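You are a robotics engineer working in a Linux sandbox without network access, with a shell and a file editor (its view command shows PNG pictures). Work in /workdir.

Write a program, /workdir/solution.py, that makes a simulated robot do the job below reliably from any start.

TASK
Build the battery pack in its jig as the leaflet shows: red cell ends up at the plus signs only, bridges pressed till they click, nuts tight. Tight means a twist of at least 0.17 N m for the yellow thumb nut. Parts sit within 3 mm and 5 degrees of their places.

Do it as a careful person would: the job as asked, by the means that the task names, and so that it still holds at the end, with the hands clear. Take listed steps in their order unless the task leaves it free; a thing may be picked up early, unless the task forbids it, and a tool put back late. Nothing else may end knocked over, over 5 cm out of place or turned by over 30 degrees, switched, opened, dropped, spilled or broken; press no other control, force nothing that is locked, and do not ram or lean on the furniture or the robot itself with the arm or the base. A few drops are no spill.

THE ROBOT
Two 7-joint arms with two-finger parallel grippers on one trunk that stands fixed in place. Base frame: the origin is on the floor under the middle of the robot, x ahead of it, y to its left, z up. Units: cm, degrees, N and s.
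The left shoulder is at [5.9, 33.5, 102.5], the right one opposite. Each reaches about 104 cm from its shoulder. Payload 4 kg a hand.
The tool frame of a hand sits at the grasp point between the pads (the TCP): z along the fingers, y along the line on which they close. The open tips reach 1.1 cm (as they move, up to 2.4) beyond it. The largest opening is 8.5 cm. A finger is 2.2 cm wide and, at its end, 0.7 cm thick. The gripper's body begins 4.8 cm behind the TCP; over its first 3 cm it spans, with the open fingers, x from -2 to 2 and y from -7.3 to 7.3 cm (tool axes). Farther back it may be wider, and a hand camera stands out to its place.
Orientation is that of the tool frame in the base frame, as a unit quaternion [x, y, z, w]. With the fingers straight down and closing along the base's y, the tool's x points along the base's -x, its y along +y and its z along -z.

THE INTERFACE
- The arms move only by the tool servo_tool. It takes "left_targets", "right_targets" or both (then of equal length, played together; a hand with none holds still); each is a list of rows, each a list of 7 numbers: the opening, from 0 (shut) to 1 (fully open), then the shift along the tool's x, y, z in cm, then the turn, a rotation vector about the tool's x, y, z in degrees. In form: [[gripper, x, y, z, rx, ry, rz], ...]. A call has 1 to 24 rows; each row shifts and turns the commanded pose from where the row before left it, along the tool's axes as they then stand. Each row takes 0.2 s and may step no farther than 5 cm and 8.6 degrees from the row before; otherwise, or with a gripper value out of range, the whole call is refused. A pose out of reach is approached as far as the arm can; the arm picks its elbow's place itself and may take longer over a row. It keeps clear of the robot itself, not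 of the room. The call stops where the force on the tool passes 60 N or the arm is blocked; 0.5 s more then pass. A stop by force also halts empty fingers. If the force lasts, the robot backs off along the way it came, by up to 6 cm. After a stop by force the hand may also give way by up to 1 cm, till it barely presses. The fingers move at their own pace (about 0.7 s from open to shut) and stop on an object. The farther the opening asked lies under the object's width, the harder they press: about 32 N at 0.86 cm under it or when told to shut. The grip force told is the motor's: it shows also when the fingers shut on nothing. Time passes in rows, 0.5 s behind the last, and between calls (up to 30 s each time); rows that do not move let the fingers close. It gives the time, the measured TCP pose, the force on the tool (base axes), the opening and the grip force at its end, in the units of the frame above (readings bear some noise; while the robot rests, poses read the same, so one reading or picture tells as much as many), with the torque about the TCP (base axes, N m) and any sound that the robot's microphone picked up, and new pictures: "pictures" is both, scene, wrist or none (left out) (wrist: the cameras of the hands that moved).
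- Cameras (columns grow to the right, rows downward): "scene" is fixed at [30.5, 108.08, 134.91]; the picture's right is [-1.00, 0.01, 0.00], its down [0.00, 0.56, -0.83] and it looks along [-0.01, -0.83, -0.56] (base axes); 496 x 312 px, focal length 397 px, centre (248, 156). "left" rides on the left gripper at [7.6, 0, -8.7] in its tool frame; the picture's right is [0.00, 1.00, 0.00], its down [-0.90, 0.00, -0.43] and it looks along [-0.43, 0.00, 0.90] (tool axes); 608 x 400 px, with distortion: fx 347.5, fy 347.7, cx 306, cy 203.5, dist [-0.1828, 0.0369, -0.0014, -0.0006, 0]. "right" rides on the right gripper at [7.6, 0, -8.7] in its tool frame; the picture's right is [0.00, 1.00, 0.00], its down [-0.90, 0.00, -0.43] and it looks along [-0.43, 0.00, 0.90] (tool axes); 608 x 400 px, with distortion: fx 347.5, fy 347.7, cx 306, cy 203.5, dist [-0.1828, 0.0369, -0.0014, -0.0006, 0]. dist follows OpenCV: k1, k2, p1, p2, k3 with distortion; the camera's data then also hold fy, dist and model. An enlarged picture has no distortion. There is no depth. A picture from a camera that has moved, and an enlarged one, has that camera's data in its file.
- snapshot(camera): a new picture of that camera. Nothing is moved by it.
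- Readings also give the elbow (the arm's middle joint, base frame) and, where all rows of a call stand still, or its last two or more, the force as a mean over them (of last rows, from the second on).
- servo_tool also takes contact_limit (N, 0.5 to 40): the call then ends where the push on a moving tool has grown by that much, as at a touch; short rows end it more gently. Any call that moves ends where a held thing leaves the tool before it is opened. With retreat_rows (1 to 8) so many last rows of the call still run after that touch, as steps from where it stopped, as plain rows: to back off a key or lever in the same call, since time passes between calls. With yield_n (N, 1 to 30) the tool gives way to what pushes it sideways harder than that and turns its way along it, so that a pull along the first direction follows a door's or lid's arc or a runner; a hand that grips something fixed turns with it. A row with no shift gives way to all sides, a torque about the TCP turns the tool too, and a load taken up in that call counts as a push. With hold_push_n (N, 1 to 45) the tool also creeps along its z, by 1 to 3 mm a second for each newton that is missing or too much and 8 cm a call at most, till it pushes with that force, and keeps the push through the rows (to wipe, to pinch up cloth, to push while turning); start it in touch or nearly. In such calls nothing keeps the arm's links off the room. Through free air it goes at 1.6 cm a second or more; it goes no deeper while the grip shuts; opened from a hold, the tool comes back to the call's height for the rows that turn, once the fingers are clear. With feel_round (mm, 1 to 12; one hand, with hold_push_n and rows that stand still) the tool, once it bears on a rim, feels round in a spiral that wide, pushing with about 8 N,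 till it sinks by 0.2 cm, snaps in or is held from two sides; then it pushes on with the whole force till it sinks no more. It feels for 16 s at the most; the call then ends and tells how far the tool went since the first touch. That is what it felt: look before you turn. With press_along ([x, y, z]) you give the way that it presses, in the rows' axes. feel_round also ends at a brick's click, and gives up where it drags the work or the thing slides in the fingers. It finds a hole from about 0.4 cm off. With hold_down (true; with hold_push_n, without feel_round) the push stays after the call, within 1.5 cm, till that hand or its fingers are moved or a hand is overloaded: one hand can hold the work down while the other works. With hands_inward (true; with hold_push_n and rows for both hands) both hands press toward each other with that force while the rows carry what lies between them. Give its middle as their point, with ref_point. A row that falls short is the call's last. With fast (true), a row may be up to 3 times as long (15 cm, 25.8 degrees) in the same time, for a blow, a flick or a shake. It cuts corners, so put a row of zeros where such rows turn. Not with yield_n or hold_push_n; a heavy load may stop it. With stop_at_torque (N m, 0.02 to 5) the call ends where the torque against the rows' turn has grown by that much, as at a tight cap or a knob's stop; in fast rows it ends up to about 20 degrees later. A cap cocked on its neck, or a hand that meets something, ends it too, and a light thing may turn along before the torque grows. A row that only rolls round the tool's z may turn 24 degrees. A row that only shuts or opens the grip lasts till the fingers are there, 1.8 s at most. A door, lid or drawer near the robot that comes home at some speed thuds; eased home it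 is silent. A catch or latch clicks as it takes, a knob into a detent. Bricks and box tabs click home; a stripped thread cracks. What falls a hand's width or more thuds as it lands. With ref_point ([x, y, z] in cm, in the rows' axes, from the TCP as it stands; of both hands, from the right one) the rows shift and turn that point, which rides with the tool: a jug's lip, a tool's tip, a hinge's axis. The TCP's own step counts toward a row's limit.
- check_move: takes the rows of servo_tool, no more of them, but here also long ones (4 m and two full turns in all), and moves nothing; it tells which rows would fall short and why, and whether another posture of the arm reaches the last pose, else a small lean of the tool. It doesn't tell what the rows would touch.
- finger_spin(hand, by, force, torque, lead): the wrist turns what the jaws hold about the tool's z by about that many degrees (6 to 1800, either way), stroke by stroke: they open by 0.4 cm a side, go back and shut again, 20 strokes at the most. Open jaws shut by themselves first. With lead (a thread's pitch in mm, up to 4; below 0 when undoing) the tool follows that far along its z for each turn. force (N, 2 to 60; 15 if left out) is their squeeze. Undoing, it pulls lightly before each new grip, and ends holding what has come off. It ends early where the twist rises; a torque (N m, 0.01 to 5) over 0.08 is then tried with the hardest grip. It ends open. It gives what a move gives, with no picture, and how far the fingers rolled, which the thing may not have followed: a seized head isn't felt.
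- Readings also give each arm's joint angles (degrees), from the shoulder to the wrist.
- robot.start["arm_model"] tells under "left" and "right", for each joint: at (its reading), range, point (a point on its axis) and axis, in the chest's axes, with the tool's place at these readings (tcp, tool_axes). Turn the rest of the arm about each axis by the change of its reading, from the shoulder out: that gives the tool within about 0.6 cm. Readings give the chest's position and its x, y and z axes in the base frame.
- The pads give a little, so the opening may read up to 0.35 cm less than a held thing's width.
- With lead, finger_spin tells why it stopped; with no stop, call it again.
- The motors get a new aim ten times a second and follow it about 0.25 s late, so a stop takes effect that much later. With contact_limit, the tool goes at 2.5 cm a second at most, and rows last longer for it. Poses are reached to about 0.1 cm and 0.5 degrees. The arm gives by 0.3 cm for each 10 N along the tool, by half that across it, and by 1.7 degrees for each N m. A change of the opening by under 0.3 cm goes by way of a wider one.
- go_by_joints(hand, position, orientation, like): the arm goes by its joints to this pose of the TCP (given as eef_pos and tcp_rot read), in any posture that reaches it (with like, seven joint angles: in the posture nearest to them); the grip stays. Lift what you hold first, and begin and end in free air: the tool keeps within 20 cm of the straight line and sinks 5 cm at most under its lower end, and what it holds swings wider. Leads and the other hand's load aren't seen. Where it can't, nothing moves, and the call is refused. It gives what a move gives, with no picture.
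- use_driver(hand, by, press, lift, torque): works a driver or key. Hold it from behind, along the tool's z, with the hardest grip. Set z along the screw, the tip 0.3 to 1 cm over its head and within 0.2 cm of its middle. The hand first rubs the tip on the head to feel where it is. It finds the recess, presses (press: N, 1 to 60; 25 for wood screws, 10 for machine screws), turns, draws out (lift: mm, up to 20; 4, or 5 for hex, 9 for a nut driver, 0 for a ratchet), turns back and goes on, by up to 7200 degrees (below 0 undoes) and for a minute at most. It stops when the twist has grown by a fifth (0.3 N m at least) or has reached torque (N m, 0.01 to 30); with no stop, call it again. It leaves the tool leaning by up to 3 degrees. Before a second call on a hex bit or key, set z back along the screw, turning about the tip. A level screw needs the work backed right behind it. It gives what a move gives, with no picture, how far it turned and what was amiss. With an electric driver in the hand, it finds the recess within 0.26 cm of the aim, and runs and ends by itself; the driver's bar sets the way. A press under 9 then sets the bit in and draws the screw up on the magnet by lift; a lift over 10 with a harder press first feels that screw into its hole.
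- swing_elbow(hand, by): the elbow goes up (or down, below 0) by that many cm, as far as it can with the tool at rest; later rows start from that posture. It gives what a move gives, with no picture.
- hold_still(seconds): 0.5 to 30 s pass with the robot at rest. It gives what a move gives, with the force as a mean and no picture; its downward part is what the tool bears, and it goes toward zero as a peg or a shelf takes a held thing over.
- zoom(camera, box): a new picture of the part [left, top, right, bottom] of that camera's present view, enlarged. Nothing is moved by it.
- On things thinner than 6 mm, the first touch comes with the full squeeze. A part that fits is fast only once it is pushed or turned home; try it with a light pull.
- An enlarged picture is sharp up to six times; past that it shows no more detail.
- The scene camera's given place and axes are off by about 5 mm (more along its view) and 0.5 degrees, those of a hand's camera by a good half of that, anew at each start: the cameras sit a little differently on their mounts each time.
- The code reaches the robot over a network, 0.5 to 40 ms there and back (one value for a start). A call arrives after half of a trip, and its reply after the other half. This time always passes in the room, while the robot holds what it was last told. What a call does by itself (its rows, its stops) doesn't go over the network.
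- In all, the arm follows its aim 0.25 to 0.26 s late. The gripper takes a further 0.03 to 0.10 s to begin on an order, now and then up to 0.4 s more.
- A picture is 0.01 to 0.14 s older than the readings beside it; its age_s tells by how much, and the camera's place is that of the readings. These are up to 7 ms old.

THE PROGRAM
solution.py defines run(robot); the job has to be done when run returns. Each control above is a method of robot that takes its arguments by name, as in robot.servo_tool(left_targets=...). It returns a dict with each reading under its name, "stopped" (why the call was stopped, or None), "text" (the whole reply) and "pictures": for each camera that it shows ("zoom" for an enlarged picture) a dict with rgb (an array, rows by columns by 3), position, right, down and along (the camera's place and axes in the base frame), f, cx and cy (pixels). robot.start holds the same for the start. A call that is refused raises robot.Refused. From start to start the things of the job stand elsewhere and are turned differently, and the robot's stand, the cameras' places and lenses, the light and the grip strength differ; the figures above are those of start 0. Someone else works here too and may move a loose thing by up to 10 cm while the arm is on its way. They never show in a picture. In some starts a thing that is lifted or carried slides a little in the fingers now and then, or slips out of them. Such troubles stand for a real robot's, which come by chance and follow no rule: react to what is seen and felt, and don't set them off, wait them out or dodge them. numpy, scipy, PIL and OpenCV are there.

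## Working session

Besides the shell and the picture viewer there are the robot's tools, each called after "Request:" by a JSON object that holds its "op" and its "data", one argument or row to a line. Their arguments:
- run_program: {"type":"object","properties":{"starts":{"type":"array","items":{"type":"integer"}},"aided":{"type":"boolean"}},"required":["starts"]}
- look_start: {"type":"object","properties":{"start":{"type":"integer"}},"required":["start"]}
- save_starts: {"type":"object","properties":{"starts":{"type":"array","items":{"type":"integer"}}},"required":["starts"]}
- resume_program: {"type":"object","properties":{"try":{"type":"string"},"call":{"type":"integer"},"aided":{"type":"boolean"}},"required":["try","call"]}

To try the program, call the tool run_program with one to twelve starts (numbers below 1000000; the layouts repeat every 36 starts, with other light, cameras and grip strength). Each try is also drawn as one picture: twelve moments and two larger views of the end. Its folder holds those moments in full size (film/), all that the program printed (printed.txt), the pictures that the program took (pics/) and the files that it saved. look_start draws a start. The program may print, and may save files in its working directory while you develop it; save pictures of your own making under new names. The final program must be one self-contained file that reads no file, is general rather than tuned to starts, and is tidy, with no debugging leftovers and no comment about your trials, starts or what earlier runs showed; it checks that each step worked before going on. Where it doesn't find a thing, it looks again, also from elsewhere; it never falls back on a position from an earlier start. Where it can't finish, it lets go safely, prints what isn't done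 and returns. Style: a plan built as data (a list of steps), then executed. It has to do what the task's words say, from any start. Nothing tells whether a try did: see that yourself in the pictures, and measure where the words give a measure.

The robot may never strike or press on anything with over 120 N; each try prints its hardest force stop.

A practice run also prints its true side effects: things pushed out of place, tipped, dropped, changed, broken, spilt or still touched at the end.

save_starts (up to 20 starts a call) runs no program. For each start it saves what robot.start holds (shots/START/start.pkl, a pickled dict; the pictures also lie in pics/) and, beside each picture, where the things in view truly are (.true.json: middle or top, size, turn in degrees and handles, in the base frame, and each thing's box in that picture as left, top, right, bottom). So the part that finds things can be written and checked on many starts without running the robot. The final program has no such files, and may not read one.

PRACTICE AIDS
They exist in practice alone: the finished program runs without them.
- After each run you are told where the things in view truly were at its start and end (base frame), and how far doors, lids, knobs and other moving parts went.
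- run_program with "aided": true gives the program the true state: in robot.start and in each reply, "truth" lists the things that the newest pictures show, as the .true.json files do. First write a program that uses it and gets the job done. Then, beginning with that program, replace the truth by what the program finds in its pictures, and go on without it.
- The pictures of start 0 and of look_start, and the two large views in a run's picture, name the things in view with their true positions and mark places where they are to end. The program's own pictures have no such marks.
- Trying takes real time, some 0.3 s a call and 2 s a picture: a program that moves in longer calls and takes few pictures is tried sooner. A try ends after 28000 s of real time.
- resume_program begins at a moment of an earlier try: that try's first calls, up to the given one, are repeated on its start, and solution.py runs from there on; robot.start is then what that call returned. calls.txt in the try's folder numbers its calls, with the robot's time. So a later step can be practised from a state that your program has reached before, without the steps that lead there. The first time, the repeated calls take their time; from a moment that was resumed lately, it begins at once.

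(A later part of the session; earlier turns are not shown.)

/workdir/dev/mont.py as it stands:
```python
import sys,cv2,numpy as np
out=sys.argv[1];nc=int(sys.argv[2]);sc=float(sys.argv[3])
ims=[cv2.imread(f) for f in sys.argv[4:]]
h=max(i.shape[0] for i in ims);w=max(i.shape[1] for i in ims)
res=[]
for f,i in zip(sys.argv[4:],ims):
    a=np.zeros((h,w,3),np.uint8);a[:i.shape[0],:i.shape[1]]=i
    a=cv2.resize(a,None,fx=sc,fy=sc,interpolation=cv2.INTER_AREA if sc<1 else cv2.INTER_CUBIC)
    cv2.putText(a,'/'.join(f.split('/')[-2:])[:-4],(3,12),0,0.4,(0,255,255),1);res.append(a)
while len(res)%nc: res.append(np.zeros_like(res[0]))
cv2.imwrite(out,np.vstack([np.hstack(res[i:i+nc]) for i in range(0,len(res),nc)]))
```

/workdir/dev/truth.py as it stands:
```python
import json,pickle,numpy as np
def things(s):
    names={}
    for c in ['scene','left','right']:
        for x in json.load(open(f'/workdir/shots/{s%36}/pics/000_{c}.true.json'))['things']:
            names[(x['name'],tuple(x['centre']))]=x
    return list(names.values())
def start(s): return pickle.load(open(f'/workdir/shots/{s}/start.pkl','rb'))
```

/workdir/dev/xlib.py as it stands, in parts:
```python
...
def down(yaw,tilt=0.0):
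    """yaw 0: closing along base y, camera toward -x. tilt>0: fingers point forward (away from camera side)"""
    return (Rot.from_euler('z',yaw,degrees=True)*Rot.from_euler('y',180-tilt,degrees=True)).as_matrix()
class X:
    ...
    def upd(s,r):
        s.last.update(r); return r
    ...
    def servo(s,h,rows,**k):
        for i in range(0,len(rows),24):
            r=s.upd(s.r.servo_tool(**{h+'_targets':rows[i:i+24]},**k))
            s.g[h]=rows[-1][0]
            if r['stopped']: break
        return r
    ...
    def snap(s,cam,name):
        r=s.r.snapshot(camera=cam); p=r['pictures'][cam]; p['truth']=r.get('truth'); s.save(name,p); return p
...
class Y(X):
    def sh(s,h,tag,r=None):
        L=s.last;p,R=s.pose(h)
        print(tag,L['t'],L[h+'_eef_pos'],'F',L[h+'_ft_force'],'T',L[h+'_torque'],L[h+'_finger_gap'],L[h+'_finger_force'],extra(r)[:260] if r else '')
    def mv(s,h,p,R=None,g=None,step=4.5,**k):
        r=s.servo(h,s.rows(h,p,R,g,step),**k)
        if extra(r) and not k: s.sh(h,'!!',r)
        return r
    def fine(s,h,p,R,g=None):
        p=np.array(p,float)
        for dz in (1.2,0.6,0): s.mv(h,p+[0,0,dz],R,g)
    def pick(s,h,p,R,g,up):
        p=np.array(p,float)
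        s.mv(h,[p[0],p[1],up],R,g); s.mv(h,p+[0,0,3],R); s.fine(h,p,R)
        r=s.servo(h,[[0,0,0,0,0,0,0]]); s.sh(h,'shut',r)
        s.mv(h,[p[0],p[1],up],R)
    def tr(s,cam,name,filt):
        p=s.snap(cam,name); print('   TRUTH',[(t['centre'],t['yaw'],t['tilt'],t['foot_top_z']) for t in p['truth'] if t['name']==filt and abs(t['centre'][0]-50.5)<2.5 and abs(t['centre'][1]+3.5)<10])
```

Request:
{"op": "run_program", "data": {
  "starts": [11],
  "aided": true
}}

```text
start 11: the program ran to its end; ended at 132 s after 106 calls; force stops 0; side effects: none; picture: runs/009_start11/film.png
truly, at the start (base frame, cm): purple cell middle [31.8, 20.7, 77.4], turned 110.0 degrees; purple cell middle [37.5, 19.0, 77.8], turned -90.0 degrees; purple cell middle [39.6, 0.2, 77.4], turned -151.0 degrees; purple cell middle [37.5, 13.4, 77.8], turned -90.0 degrees; purple cell middle [30.2, 14.5, 77.4], turned -122.0 degrees; purple cell middle [37.5, 10.6, 77.8], turned -90.0 degrees; cell spacer middle [33.6, -19.5, 74.7], turned 89.0 degrees; pack hood middle [40.7, -13.4, 75.1], turned 98.0 degrees; link bridge middle [45.3, 14.5, 74.9], turned -180.0 degrees; link bridge middle [43.0, 8.6, 74.9], turned -71.0 degrees; link bridge middle [57.9, 14.4, 74.9], turned -84.0 degrees; yellow thumb nut middle [54.4, -30.0, 74.9], turned -51.0 degrees; yellow thumb nut middle [57.4, -12.9, 74.9], turned -62.0 degrees; pack base middle [50.5, -3.5, 79.9], turned -90.0 degrees; leaflet middle [77.5, -2.5, 87.5], turned -88.0 degrees; amplifier board middle [59.9, 50.5, 77.3], turned -90.0 degrees
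truly, at the end (base frame, cm): purple cell middle [50.4, -6.9, 78.5], turned 109.0 degrees; purple cell middle [50.5, 0.0, 78.5], turned -90.0 degrees; purple cell middle [50.4, 2.3, 78.5], turned -150.0 degrees; purple cell middle [50.4, -4.6, 78.5], turned -79.0 degrees; purple cell middle [50.5, -2.3, 78.5], turned -121.0 degrees; purple cell middle [50.4, -9.2, 78.5], turned -90.0 degrees; cell spacer middle [50.4, -3.4, 81.7], turned 90.0 degrees; pack hood middle [40.7, -13.4, 75.1], turned 98.0 degrees; link bridge middle [45.3, 14.5, 74.9], turned -180.0 degrees; link bridge middle [43.0, 8.6, 74.9], turned -71.0 degrees; link bridge middle [57.9, 14.4, 74.9], turned -84.0 degrees; yellow thumb nut middle [54.4, -30.0, 74.9], turned -51.0 degrees; yellow thumb nut middle [57.4, -12.9, 74.9], turned -62.0 degrees; pack base middle [50.5, -3.5, 79.9], turned -90.0 degrees; leaflet middle [77.5, -2.5, 87.5], turned -88.0 degrees
shut 9.6 [39.55, 0.21, 80.99] F [0.2, 0.6, 0.1] T [-0.02, -0.02, -0.01] 1.78 24.4 
ins 17.5 [50.41, 2.2, 82.06] F [0.2, 0.0, -0.1] T [-0.03, -0.06, 0.0] 1.78 24.5 
shut 25.7 [30.26, 14.5, 81.04] F [-0.3, 0.3, 0.3] T [0.01, 0.0, -0.01] 1.82 25.1 
ins 34.2 [50.54, -2.31, 82.13] F [-0.7, -1.4, -0.6] T [-0.02, -0.01, 0.0] 1.82 24.5 
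shut 42.8 [31.84, 20.73, 81.1] F [1.8, -0.8, 1.7] T [0.02, -0.02, -0.02] 1.79 24.1 
ins 51.4 [50.55, -6.94, 82.21] F [0.7, 0.4, 0.4] T [0.0, 0.0, 0.0] 1.79 24.7 
shut 59.7 [37.58, 19.0, 81.41] F [0.0, -0.2, -0.3] T [-0.01, 0.03, 0.01] 1.8 24.9 
ins 68.2 [50.59, -0.08, 82.12] F [-0.5, -1.2, 0.6] T [0.01, 0.01, 0.03] 1.8 24.8 
shut 77.4 [37.48, 13.41, 81.42] F [-0.5, 0.1, 0.2] T [0.03, 0.02, 0.0] 1.76 25.0 
ins 85.7 [50.42, -4.59, 82.14] F [-0.4, -0.4, 1.1] T [0.03, -0.01, 0.0] 1.76 24.6 
shut 93.7 [37.57, 10.57, 81.51] F [-0.6, -0.2, -0.6] T [0.02, 0.01, -0.04] 1.8 25.4 
ins 101.7 [50.52, -9.31, 82.21] F [0.0, 0.3, 0.0] T [0.05, -0.03, -0.01] 1.8 24.5 
   TRUTH [([50.5, -7.0, 78.5], 109.0, 0, [75.3, 81.8]), ([50.5, -0.1, 78.5], -90.0, 180, [75.3, 81.8]), ([50.5, 2.2, 78.5], -151.0, 0, [75.3, 81.8]), ([50.4, -4.7, 78.5], -79.0, 180, [75.3, 81.8]), ([50.5, -2.4, 78.5], -121.0, 0, [75.3, 81.8]), ([50.4, -9.3, 78.5], -90.0, 180, [75.3, 81.8])]
shut 111.2 [33.69, -19.4, 76.58] F [-0.3, 0.0, 0.3] T [0.07, -0.01, 0.02] 3.97 24.7 
ins 120.9 [50.46, -3.51, 83.57] F [-0.4, -0.5, 0.3] T [-0.04, -0.04, 0.03] 3.97 24.6 stopped in row 18 (left hand): the force on the tool changed by as much as was asked; the commanded pose now lies on the row's line, as far along as the tool got
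   TRUTH [([50.5, -3.6, 81.7], 90.0, 0, [81.2, 82.2])]
feel 129.3 [50.38, -3.31, 83.56] F [0.8, -0.2, -0.3] T [-0.01, -0.03, -0.04] 3.97 25.1 the left tool went since the first touch: [-0.1, 0.24, 0.0] | stopped in row 3 (left hand): it sank and bears again, or is held from two sides; the commanded pose is now the measured one
   TRUTH [([50.4, -3.4, 81.7], 90.0, 1, [81.2, 82.2])]
   TRUTH [([50.4, -3.4, 81.7], 90.0, 0, [81.2, 82.2])]
```

```bash
cd /workdir/runs/009_start11; head -8 printed.txt; tail -3 calls.txt; python3 ../../dev/mont.py /workdir/m.png 3 1 cells.png sp_held.png sp_over.png sp_in.png sp_in2.png sp_after.png
```

```text
shut 9.6 [39.55, 0.21, 80.99] F [0.2, 0.6, 0.1] T [-0.02, -0.02, -0.01] 1.78 24.4 
ins 17.5 [50.41, 2.2, 82.06] F [0.2, 0.0, -0.1] T [-0.03, -0.06, 0.0] 1.78 24.5 
shut 25.7 [30.26, 14.5, 81.04] F [-0.3, 0.3, 0.3] T [0.01, 0.0, -0.01] 1.82 25.1 
ins 34.2 [50.54, -2.31, 82.13] F [-0.7, -1.4, -0.6] T [-0.02, -0.01, 0.0] 1.82 24.5 
shut 42.8 [31.84, 20.73, 81.1] F [1.8, -0.8, 1.7] T [0.02, -0.02, -0.02] 1.79 24.1 
ins 51.4 [50.55, -6.94, 82.21] F [0.7, 0.4, 0.4] T [0.0, 0.0, 0.0] 1.79 24.7 
shut 59.7 [37.58, 19.0, 81.41] F [0.0, -0.2, -0.3] T [-0.01, 0.03, 0.01] 1.8 24.9 
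ins 68.2 [50.59, -0.08, 82.12] F [-0.5, -1.2, 0.6] T [0.01, 0.01, 0.03] 1.8 24.8 
104 130.6 s servo_tool
105 131.7 s servo_tool
106 131.8 s snapshot
```

View /workdir/m.png

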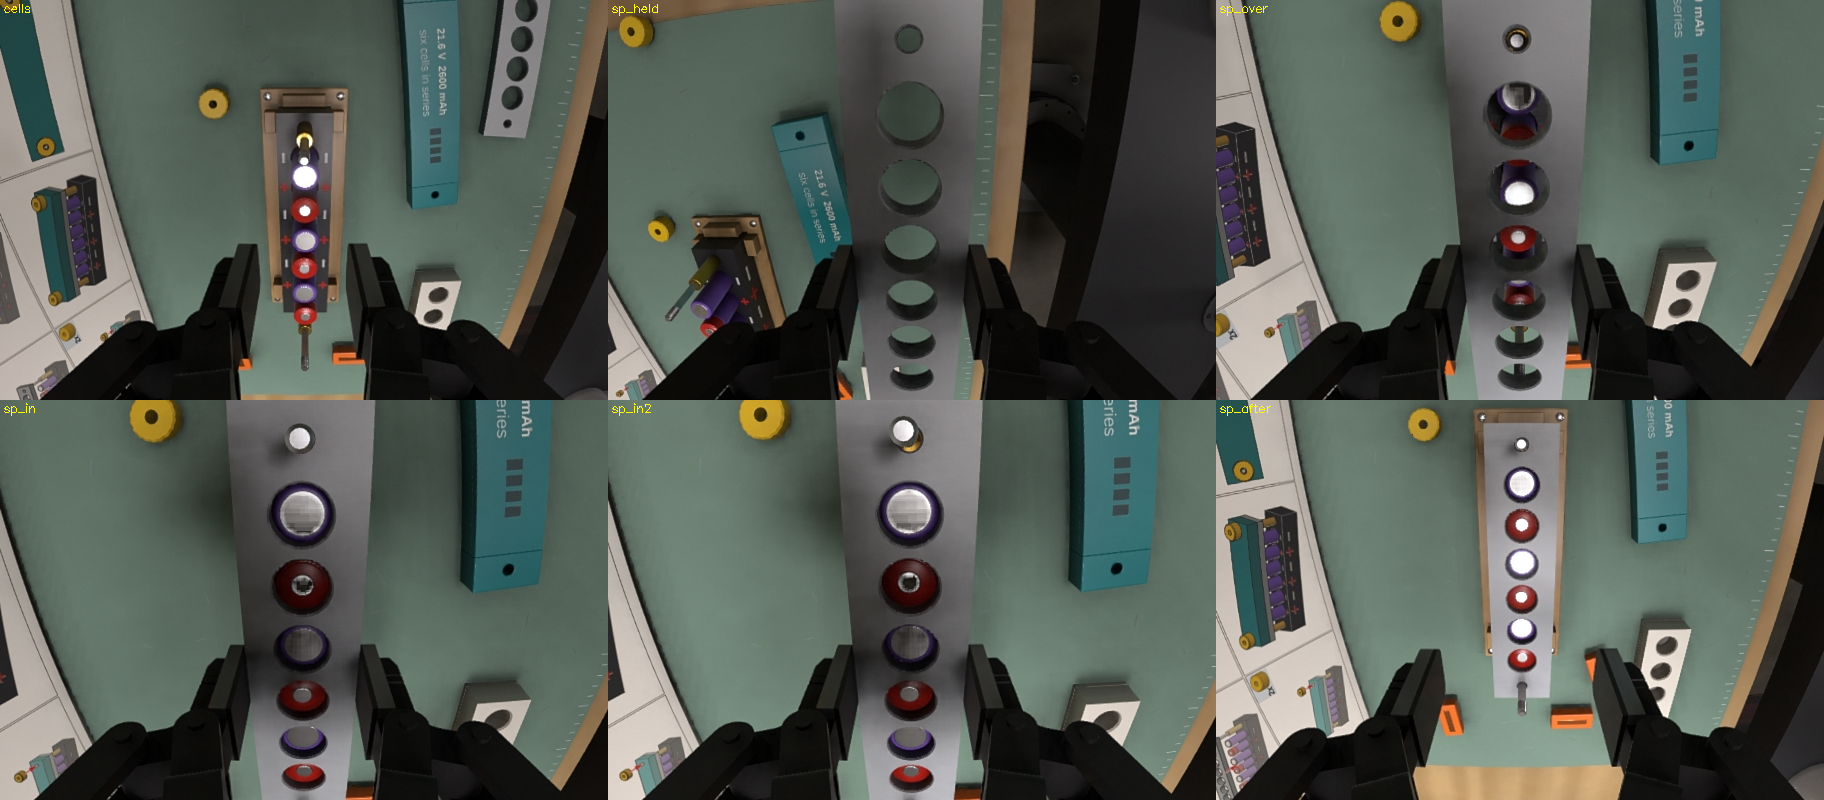

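```bash
cd /workdir; cat > solution.py <<'E'
import sys; sys.path.insert(0,'/workdir/dev')
from xlib import *
import truth
def run(robot):
    x=Y.__new__(Y); x.r=robot; x.last=dict(robot.start); x.g={'left':0.68,'right':1}
    x.upd(robot.hold_still(seconds=0.5))
    T=truth.things(11)
    def C(n,i=0): return np.array([t['centre'] for t in T if t['name']==n][i])
    def Yw(n,i=0): return [t['yaw'] for t in T if t['name']==n][i]
    h='left'; R=down(90); Z=[[0,0,0,0,0,0,0]]
    for i in range(3):
        c=C('link bridge',i); x.pick(h,[c[0],c[1],77.35],down(Yw('link bridge',i)+180),0.45,90)
        if i==0: x.snap(h,'br_held')
        t=np.array([50.5,-3.5+4.6-4.6*i,90]); x.mv(h,t,R); t[2]=85.9; x.fine(h,t,R)
        r=x.servo(h,[[0,0,0,0.2,0,0,0]]*10,contact_limit=4); x.sh(h,'ins',r); x.tr(h,f'br_in{i}','link bridge')
        for f in (8,14,20,28,36):
            r=x.servo(h,Z*5,hold_push_n=f); x.sh(h,f'push{f}',r)
            if 'click' in r['text']: break
        x.tr(h,f'br_p{i}','link bridge')
        x.servo(h,[[0.45,0,0,0,0,0,0]]); t[2]=92; x.mv(h,t,R)
    x.tr(h,'br_after','link bridge')
    c=C('pack hood'); x.pick(h,[c[0],c[1],76.9],down(Yw('pack hood')),0.68,92)
    t=np.array([50.5,-3.5,92]); x.mv(h,t,R); t[2]=88.5; x.fine(h,t,R); x.snap(h,'hood_over')
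    r=x.servo(h,[[0,0,0,0.3,0,0,0]]*24,contact_limit=5); x.sh(h,'ins',r); x.tr(h,'hood_in','pack hood')
    r=x.servo(h,Z*5,hold_push_n=12); x.sh(h,'push',r); x.tr(h,'hood_in2','pack hood')
    x.servo(h,[[0.68,0,0,0,0,0,0]]); t[2]=93; x.mv(h,t,R); x.tr(h,'hood_after','pack hood')
E
```

```text
(no output)
```

Request:
{"op": "resume_program", "data": {
  "try": "009_start11",
  "call": 106,
  "aided": true
}}

```text
start 11: the program ran to its end; ended at 225 s after 85 calls; force stops 0; side effects: none; picture: runs/010_start11/film.png
truly, at the start (base frame, cm): purple cell middle [31.8, 20.7, 77.4], turned 110.0 degrees; purple cell middle [37.5, 19.0, 77.8], turned -90.0 degrees; purple cell middle [39.6, 0.2, 77.4], turned -151.0 degrees; purple cell middle [37.5, 13.4, 77.8], turned -90.0 degrees; purple cell middle [30.2, 14.5, 77.4], turned -122.0 degrees; purple cell middle [37.5, 10.6, 77.8], turned -90.0 degrees; cell spacer middle [33.6, -19.5, 74.7], turned 89.0 degrees; pack hood middle [40.7, -13.4, 75.1], turned 98.0 degrees; link bridge middle [45.3, 14.5, 74.9], turned -180.0 degrees; link bridge middle [43.0, 8.6, 74.9], turned -71.0 degrees; link bridge middle [57.9, 14.4, 74.9], turned -84.0 degrees; yellow thumb nut middle [54.4, -30.0, 74.9], turned -51.0 degrees; yellow thumb nut middle [57.4, -12.9, 74.9], turned -62.0 degrees; pack base middle [50.5, -3.5, 79.9], turned -90.0 degrees; leaflet middle [77.5, -2.5, 87.5], turned -88.0 degrees; amplifier board middle [59.9, 50.5, 77.3], turned -90.0 degrees
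truly, at the end (base frame, cm): purple cell middle [50.6, -6.9, 78.5], turned 109.0 degrees; purple cell middle [50.6, 0.0, 78.6], turned -90.0 degrees; purple cell middle [50.6, 2.3, 78.5], turned -150.0 degrees; purple cell middle [50.5, -4.6, 78.5], turned -79.0 degrees; purple cell middle [50.6, -2.3, 78.5], turned -121.0 degrees; purple cell middle [50.6, -9.2, 78.6], turned -90.0 degrees; cell spacer middle [50.6, -3.5, 81.7], turned 90.0 degrees; pack hood middle [50.6, -3.5, 83.1], turned 90.0 degrees; yellow thumb nut middle [54.4, -30.0, 74.9], turned -51.0 degrees; yellow thumb nut middle [57.4, -12.9, 74.9], turned -62.0 degrees; pack base middle [50.6, -3.5, 79.9], turned -90.0 degrees; leaflet middle [77.5, -2.5, 87.5], turned -88.0 degrees
the commanded pose now lies on the row's line, as far along as the tool got
   TRUTH [([50.6, 1.1, 82.7], -90.0, 0, [81.9, 83.4]), ([50.6, -3.5, 82.6], -90.0, 0, [81.8, 83.3])]
push8 173.7 [50.61, -3.6, 84.9] F [-2.6, -0.3, 6.9] T [0.16, 0.06, 0.04] 2.0 24.9 
push14 175.2 [50.62, -3.6, 84.9] F [-3.0, 1.3, 15.0] T [0.24, 0.14, 0.03] 2.0 25.2 
push20 176.7 [50.63, -3.61, 84.9] F [-5.4, 2.7, 19.4] T [0.17, 0.2, 0.02] 2.0 24.8 
push28 178.3 [50.64, -3.6, 84.83] F [-7.7, 5.5, 27.3] T [0.12, 0.22, 0.05] 2.0 24.9 
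push36 179.8 [50.63, -3.66, 84.6] F [-10.2, 8.8, 36.4] T [0.23, 0.43, 0.02] 2.0 24.9 
   TRUTH [([50.6, 1.1, 82.7], -90.0, 0, [81.9, 83.4]), ([50.6, -3.5, 82.6], -90.0, 0, [81.8, 83.3])]
shut 188.9 [57.88, 14.27, 77.39] F [0.1, 0.1, 0.8] T [-0.02, -0.01, 0.03] 1.99 24.9 
ins 195.8 [50.5, -8.17, 85.03] F [0.4, -2.3, -1.0] T [-0.1, 0.01, 0.03] 1.99 25.0 heard: snap | stopped in row 7 (left hand): the force on the tool changed by as much as was asked; the commanded pose now lies on the row's line, as far along as the tool got
   TRUTH [([50.6, 1.2, 82.7], -90.0, 0, [82.0, 83.5]), ([50.5, -3.4, 82.7], -90.0, 0, [82.0, 83.5]), ([50.5, -8.0, 82.6], -90.0, 0, [81.8, 83.3])]
push8 197.4 [50.53, -8.16, 85.01] F [-0.9, -0.7, 7.3] T [-0.13, 0.05, 0.01] 1.99 25.3 
push14 199.0 [50.55, -8.16, 85.0] F [-3.5, -0.6, 15.1] T [-0.02, 0.13, 0.01] 1.99 24.1 
push20 200.5 [50.58, -8.19, 84.99] F [-4.2, 3.1, 20.6] T [0.03, 0.2, -0.01] 1.99 24.6 
push28 202.0 [50.61, -8.21, 84.95] F [-7.3, 4.8, 28.2] T [0.07, 0.23, -0.03] 1.99 24.8 
push36 203.5 [50.63, -8.26, 84.61] F [-6.4, 4.8, 36.1] T [0.21, 0.35, 0.01] 1.99 24.4 
   TRUTH [([50.7, 1.2, 82.7], -89.0, 0, [81.9, 83.4]), ([50.7, -3.4, 82.7], -90.0, 0, [81.9, 83.4]), ([50.6, -8.0, 82.5], -90.0, 0, [81.8, 83.3])]
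   TRUTH [([50.6, 1.2, 82.7], -89.0, 0, [81.9, 83.4]), ([50.6, -3.4, 82.7], -89.0, 0, [81.9, 83.4]), ([50.6, -8.0, 82.6], -90.0, 0, [81.8, 83.3])]
shut 212.7 [40.78, -13.38, 76.94] F [0.0, -0.3, 0.2] T [0.04, -0.01, 0.0] 3.97 25.2 
ins 221.1 [50.53, -3.54, 84.95] F [0.0, -0.1, 0.5] T [0.02, 0.05, -0.01] 3.97 24.6 stopped in row 14 (left hand): the force on the tool changed by as much as was asked; the commanded pose now lies on the row's line, as far along as the tool got
   TRUTH [([50.5, -3.5, 83.1], 90.0, 0, [82.2, 84.0])]
push 222.7 [50.58, -3.58, 84.94] F [-2.6, 3.9, 12.4] T [0.1, 0.17, -0.03] 3.97 25.1 
   TRUTH [([50.6, -3.5, 83.1], 90.0, 0, [82.2, 84.0])]
   TRUTH [([50.6, -3.5, 83.1], 90.0, 0, [82.2, 84.0])]
```

```bash
cd /workdir/runs/010_start11; head -12 printed.txt | cut -c1-220; tail -1 calls.txt; python3 ../../dev/mont.py /workdir/m.png 3 1 br_held.png br_in0.png br_p0.png br_after.png hood_over.png hood_after.png
```

```text
shut 140.2 [45.31, 14.45, 77.42] F [1.9, -0.6, 1.0] T [0.03, 0.06, 0.0] 2.03 24.5 
ins 148.7 [50.53, 1.17, 85.08] F [-0.3, 0.3, 0.1] T [0.06, -0.01, 0.03] 2.03 25.1 heard: snap | stopped in row 6 (left hand): the force on the tool changed by as much as was asked; the commanded pose now lies on the row'
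   TRUTH [([50.5, 1.1, 82.6], -90.0, 0, [81.8, 83.4])]
push8 150.3 [50.54, 1.14, 85.05] F [-1.3, 3.2, 7.0] T [0.27, 0.04, 0.06] 2.03 25.2 
push14 151.9 [50.59, 1.09, 85.06] F [-3.4, 3.0, 12.2] T [0.25, 0.13, 0.04] 2.03 25.5 
push20 153.4 [50.62, 1.07, 85.04] F [-4.0, 4.8, 20.5] T [0.23, 0.21, 0.06] 2.03 24.8 
push28 154.9 [50.63, 1.06, 85.01] F [-6.9, 6.7, 26.8] T [0.17, 0.15, 0.12] 2.03 24.5 
push36 156.4 [50.61, 0.98, 84.61] F [-9.0, 7.7, 36.3] T [0.23, 0.46, 0.13] 2.03 25.0 
   TRUTH [([50.6, 1.0, 82.6], -90.0, 0, [81.8, 83.3])]
shut 165.0 [43.02, 8.51, 77.25] F [-1.1, 0.1, -0.6] T [-0.02, 0.01, -0.01] 2.0 25.4 
ins 172.0 [50.6, -3.61, 84.91] F [0.8, 0.1, 0.6] T [0.08, 0.03, -0.01] 2.0 24.4 heard: snap | stopped in row 8 (left hand): the force on the tool changed by as much as was asked; the commanded pose now lies on the row's 
   TRUTH [([50.6, 1.1, 82.7], -90.0, 0, [81.9, 83.4]), ([50.6, -3.5, 82.6], -90.0, 0, [81.8, 83.3])]
191 225.1 s snapshot
```

View /workdir/m.png

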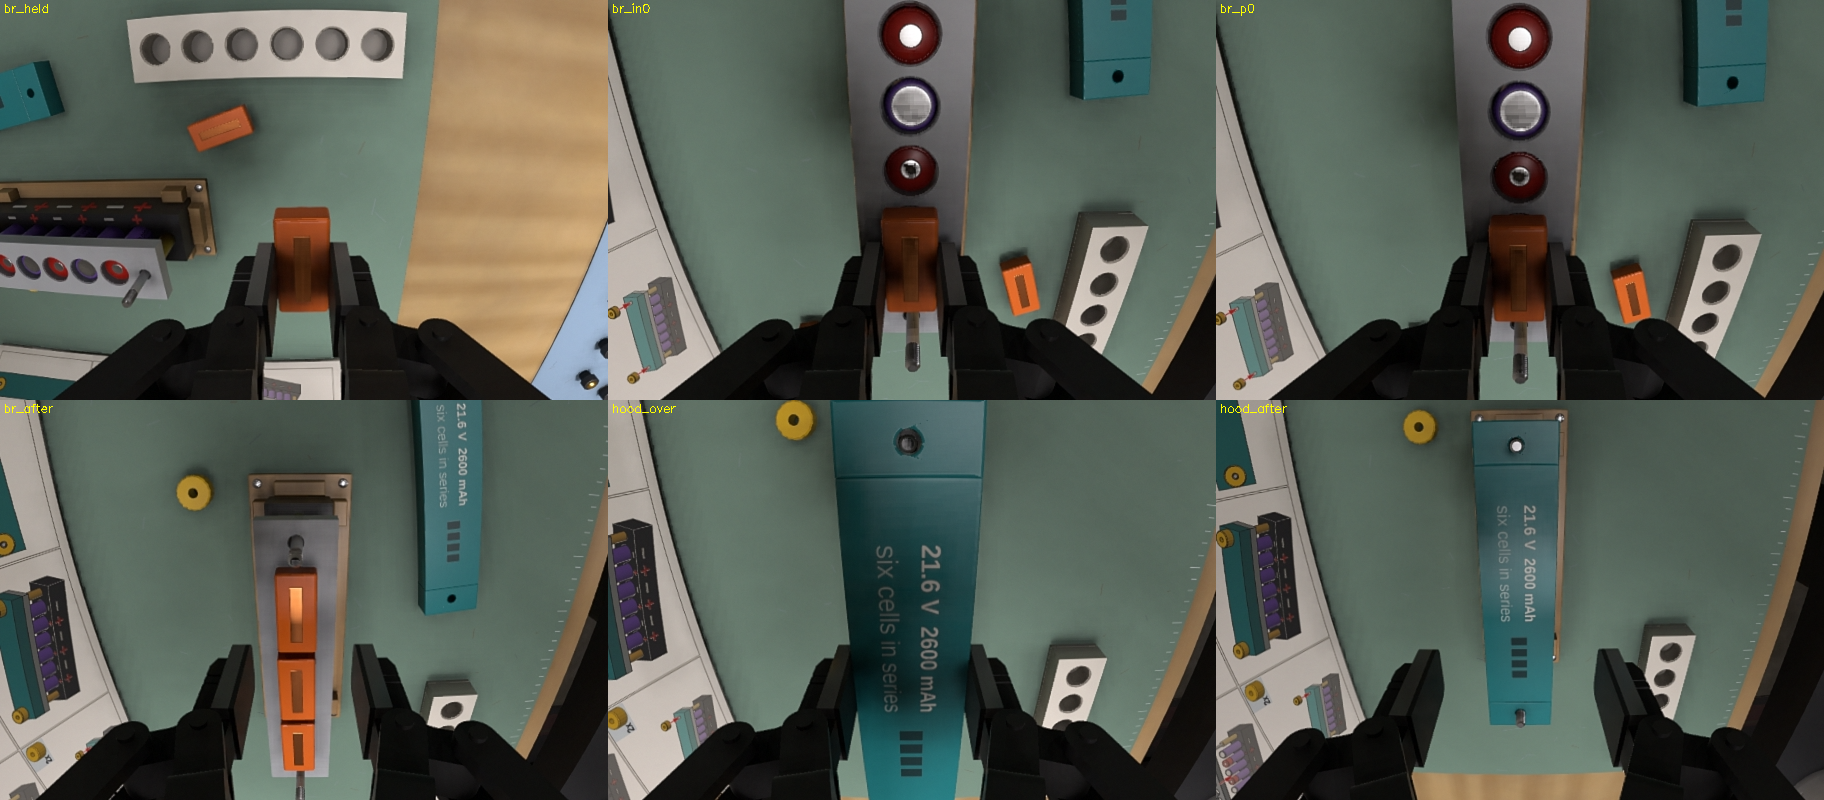

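```bash
cd /workdir
cat > solution.py <<'E'
import sys; sys.path.insert(0,'/workdir/dev')
from xlib import *
import truth
def run(robot):
    x=Y.__new__(Y); x.r=robot; x.last=dict(robot.start); x.g={'left':0.68,'right':1}
    x.upd(robot.hold_still(seconds=0.5))
    T=truth.things(11)
    def C(n,i=0): return np.array([t['centre'] for t in T if t['name']==n][i])
    x.mv('left',[45,30,100],down(90))
    h='right'; R=down(-90); Z=[[0,0,0,0,0,0,0]]
    for i in range(2):
        c=C('yellow thumb nut',i); x.pick(h,[c[0],c[1],76.95],R,0.5,92)
        if i==0: x.snap(h,'nut_held')
        t=np.array([50.55,-3.5+7.9*(2*i-1),92]); x.mv(h,t,R); t[2]=88.2; x.fine(h,t,R)
        r=x.servo(h,[[0,0,0,0.2,0,0,0]]*10,contact_limit=3); x.sh(h,'ins',r); x.tr(h,f'nut_in{i}','yellow thumb nut')
        for k in range(8):
            t0=time.time()
            r=x.upd(robot.finger_spin(hand=h,by=360 if i==0 else 1800,lead=1.0,torque=0.25)); x.sh(h,'spin',r);print('   ',x.last[h+'_joint angles'],round(time.time()-t0)); x.tr(h,f'nut_s{i}{k}','yellow thumb nut')
            if r['stopped']: break
        x.g[h]=0.5
        x.servo(h,[[0.5,0,0,0,0,0,0]]); t[2]=93; x.mv(h,t,R)
E
```

```text
(no output)
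```

Request:
{"op": "resume_program", "data": {
  "try": "010_start11",
  "call": 191,
  "aided": true
}}

```text
start 11: the program ran to its end; ended at 465 s after 49 calls; force stops 0; side effects: none; picture: runs/011_start11/film.png
truly, at the start (base frame, cm): purple cell middle [31.8, 20.7, 77.4], turned 110.0 degrees; purple cell middle [37.5, 19.0, 77.8], turned -90.0 degrees; purple cell middle [39.6, 0.2, 77.4], turned -151.0 degrees; purple cell middle [37.5, 13.4, 77.8], turned -90.0 degrees; purple cell middle [30.2, 14.5, 77.4], turned -122.0 degrees; purple cell middle [37.5, 10.6, 77.8], turned -90.0 degrees; cell spacer middle [33.6, -19.5, 74.7], turned 89.0 degrees; pack hood middle [40.7, -13.4, 75.1], turned 98.0 degrees; link bridge middle [45.3, 14.5, 74.9], turned -180.0 degrees; link bridge middle [43.0, 8.6, 74.9], turned -71.0 degrees; link bridge middle [57.9, 14.4, 74.9], turned -84.0 degrees; yellow thumb nut middle [54.4, -30.0, 74.9], turned -51.0 degrees; yellow thumb nut middle [57.4, -12.9, 74.9], turned -62.0 degrees; pack base middle [50.5, -3.5, 79.9], turned -90.0 degrees; leaflet middle [77.5, -2.5, 87.5], turned -88.0 degrees; amplifier board middle [59.9, 50.5, 77.3], turned -90.0 degrees
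truly, at the end (base frame, cm): cell spacer middle [49.2, -3.5, 82.0], turned 90.0 degrees; pack hood middle [48.9, -3.5, 83.4], turned 90.0 degrees; yellow thumb nut middle [48.6, -11.4, 84.9], turned -76.0 degrees; yellow thumb nut middle [63.0, -5.3, 74.9], turned -109.0 degrees; pack base middle [49.6, -3.5, 80.3], turned -90.0 degrees; leaflet middle [77.5, -2.5, 87.5], turned -88.0 degrees; amplifier board middle [59.9, 50.5, 77.3], turned -90.0 degrees; dome tweeter middle [68.5, 51.5, 75.3], turned -90.0 degrees; blue speaker cell middle [57.9, 60.5, 75.7], turned -90.0 degrees; parts board middle [62.0, 60.5, 74.9], turned -90.0 degrees
47, -11.49, 87.3] F [0.3, 1.0, -0.4] T [-0.02, -0.01, -0.03] 3.45 0.0 fingers rolled: 360.0 | strokes: 3
    [41.1, 36.3, 24.9, 92.2, -18.0, 55.6, -100.4] 38
   TRUTH [([50.5, -11.4, 85.2], -48.0, 0, [84.5, 85.9])]
spin 302.0 [50.47, -11.49, 87.21] F [0.0, 1.5, -0.2] T [0.0, 0.03, 0.01] 3.45 0.1 fingers rolled: 360.0 | strokes: 4
    [41.1, 36.3, 24.8, 92.4, -18.1, 55.2, -100.2] 43
   TRUTH [([50.5, -11.4, 85.1], -47.0, 0, [84.4, 85.8])]
spin 333.8 [50.45, -11.43, 87.13] F [1.4, 0.0, 0.6] T [0.01, 0.0, 0.0] 3.45 0.1 fingers rolled: 360.0 | strokes: 4
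    [40.8, 36.2, 24.6, 92.7, -18.4, 54.8, -100.5] 55
   TRUTH [([50.5, -11.4, 85.0], -46.0, 0, [84.3, 85.7])]
spin 364.8 [50.46, -11.54, 87.08] F [1.0, -0.3, -0.5] T [0.01, 0.04, -0.01] 3.45 0.1 fingers rolled: 360.0 | strokes: 4
    [40.3, 36.3, 24.1, 92.5, -18.2, 55.1, -100.5] 55
   TRUTH [([50.5, -11.4, 84.9], -45.0, 0, [84.2, 85.6])]
spin 396.3 [50.53, -11.54, 86.96] F [0.6, 0.1, 0.4] T [-0.01, -0.01, -0.01] 3.45 0.0 fingers rolled: 360.0 | strokes: 4
    [39.9, 36.2, 23.7, 92.7, -18.4, 54.6, -100.2] 73
   TRUTH [([50.5, -11.4, 84.8], -45.0, 0, [84.1, 85.5])]
spin 427.8 [50.52, -11.55, 86.91] F [-0.9, 0.3, -0.7] T [-0.01, 0.01, 0.02] 3.45 0.1 fingers rolled: 360.0 | strokes: 4
    [39.6, 36.0, 23.4, 93.2, -18.5, 54.0, -100.0] 72
   TRUTH [([50.5, -11.4, 84.7], -45.0, 0, [84.0, 85.4])]
spin 441.0 [50.56, -11.51, 86.96] F [0.3, 0.4, -0.1] T [0.0, -0.01, -0.02] 3.45 0.0 fingers rolled: 27.0 | strokes: 2 | stopped: the twist at the wrist rose to the torque asked for
    [34.5, 35.3, 15.4, 92.7, -13.0, 53.2, -74.9] 21
   TRUTH [([50.5, -11.4, 84.7], -75.0, 0, [84.0, 85.4])]
shut 452.6 [57.51, -12.91, 77.08] F [8.6, -0.1, 7.9] T [0.01, 1.06, -0.06] 2.26 24.8 
!! 456.7 [50.53, 4.29, 91.88] F [-0.7, 0.5, -0.6] T [-0.02, 0.0, 0.01] 0.0 20.5 heard: thud | stopped in row 5 (right hand): the held thing left the tool; the commanded pose is now the measured one
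ins 460.9 [50.58, 4.53, 86.94] F [0.1, -1.1, 0.4] T [0.01, -0.06, 0.01] 0.0 20.7 stopped in row 8 (right hand): the force on the tool changed by as much as was asked; the commanded pose now lies on the row's line, as far along as the tool got
   TRUTH [([48.9, -11.4, 84.9], -76.0, 10, [84.0, 85.8])]
spin 463.1 [50.58, 4.54, 86.95] F [-0.5, 0.4, -0.6] T [0.0, 0.02, 0.01] 0.0 19.9 fingers rolled: 0.0 | strokes: 0 | stopped: the jaws are shut, and hold nothing
    [29.9, 47.7, -20.4, 70.0, 16.5, 65.2, 39.0] 5
   TRUTH [([49.0, -11.4, 84.9], -76.0, 9, [84.0, 85.8])]
```

```bash
cd /workdir/runs/011_start11; head -8 printed.txt | cut -c1-220; grep -n finger_spin calls.txt | head -3;  tail -1 calls.txt; python3 ../../dev/mont.py /workdir/m.png 3 1 nut_held.png nut_in0.png nut_s06.png nut_in1.png film/10* film/11*
```

```text
shut 239.3 [54.43, -30.02, 77.05] F [0.4, -0.8, 0.7] T [-0.03, -0.02, 0.0] 2.29 24.6 
ins 247.9 [50.53, -11.49, 87.41] F [1.1, -0.2, -0.4] T [-0.03, 0.01, -0.01] 2.23 24.5 stopped in row 7 (right hand): the force on the tool changed by as much as was asked; the commanded pose now lies on the row's line, a
   TRUTH [([50.5, -11.4, 85.3], -50.0, 0, [84.6, 86.0])]
spin 270.2 [50.47, -11.49, 87.3] F [0.3, 1.0, -0.4] T [-0.02, -0.01, -0.03] 3.45 0.0 fingers rolled: 360.0 | strokes: 3
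    [41.1, 36.3, 24.9, 92.2, -18.0, 55.6, -100.4] 38
   TRUTH [([50.5, -11.4, 85.2], -48.0, 0, [84.5, 85.9])]
spin 302.0 [50.47, -11.49, 87.21] F [0.0, 1.5, -0.2] T [0.0, 0.03, 0.01] 3.45 0.1 fingers rolled: 360.0 | strokes: 4
    [41.1, 36.3, 24.8, 92.4, -18.1, 55.2, -100.2] 43
208:208 270.2 s finger_spin
210:210 302.0 s finger_spin
212:212 333.8 s finger_spin
240 465.3 s servo_tool
```

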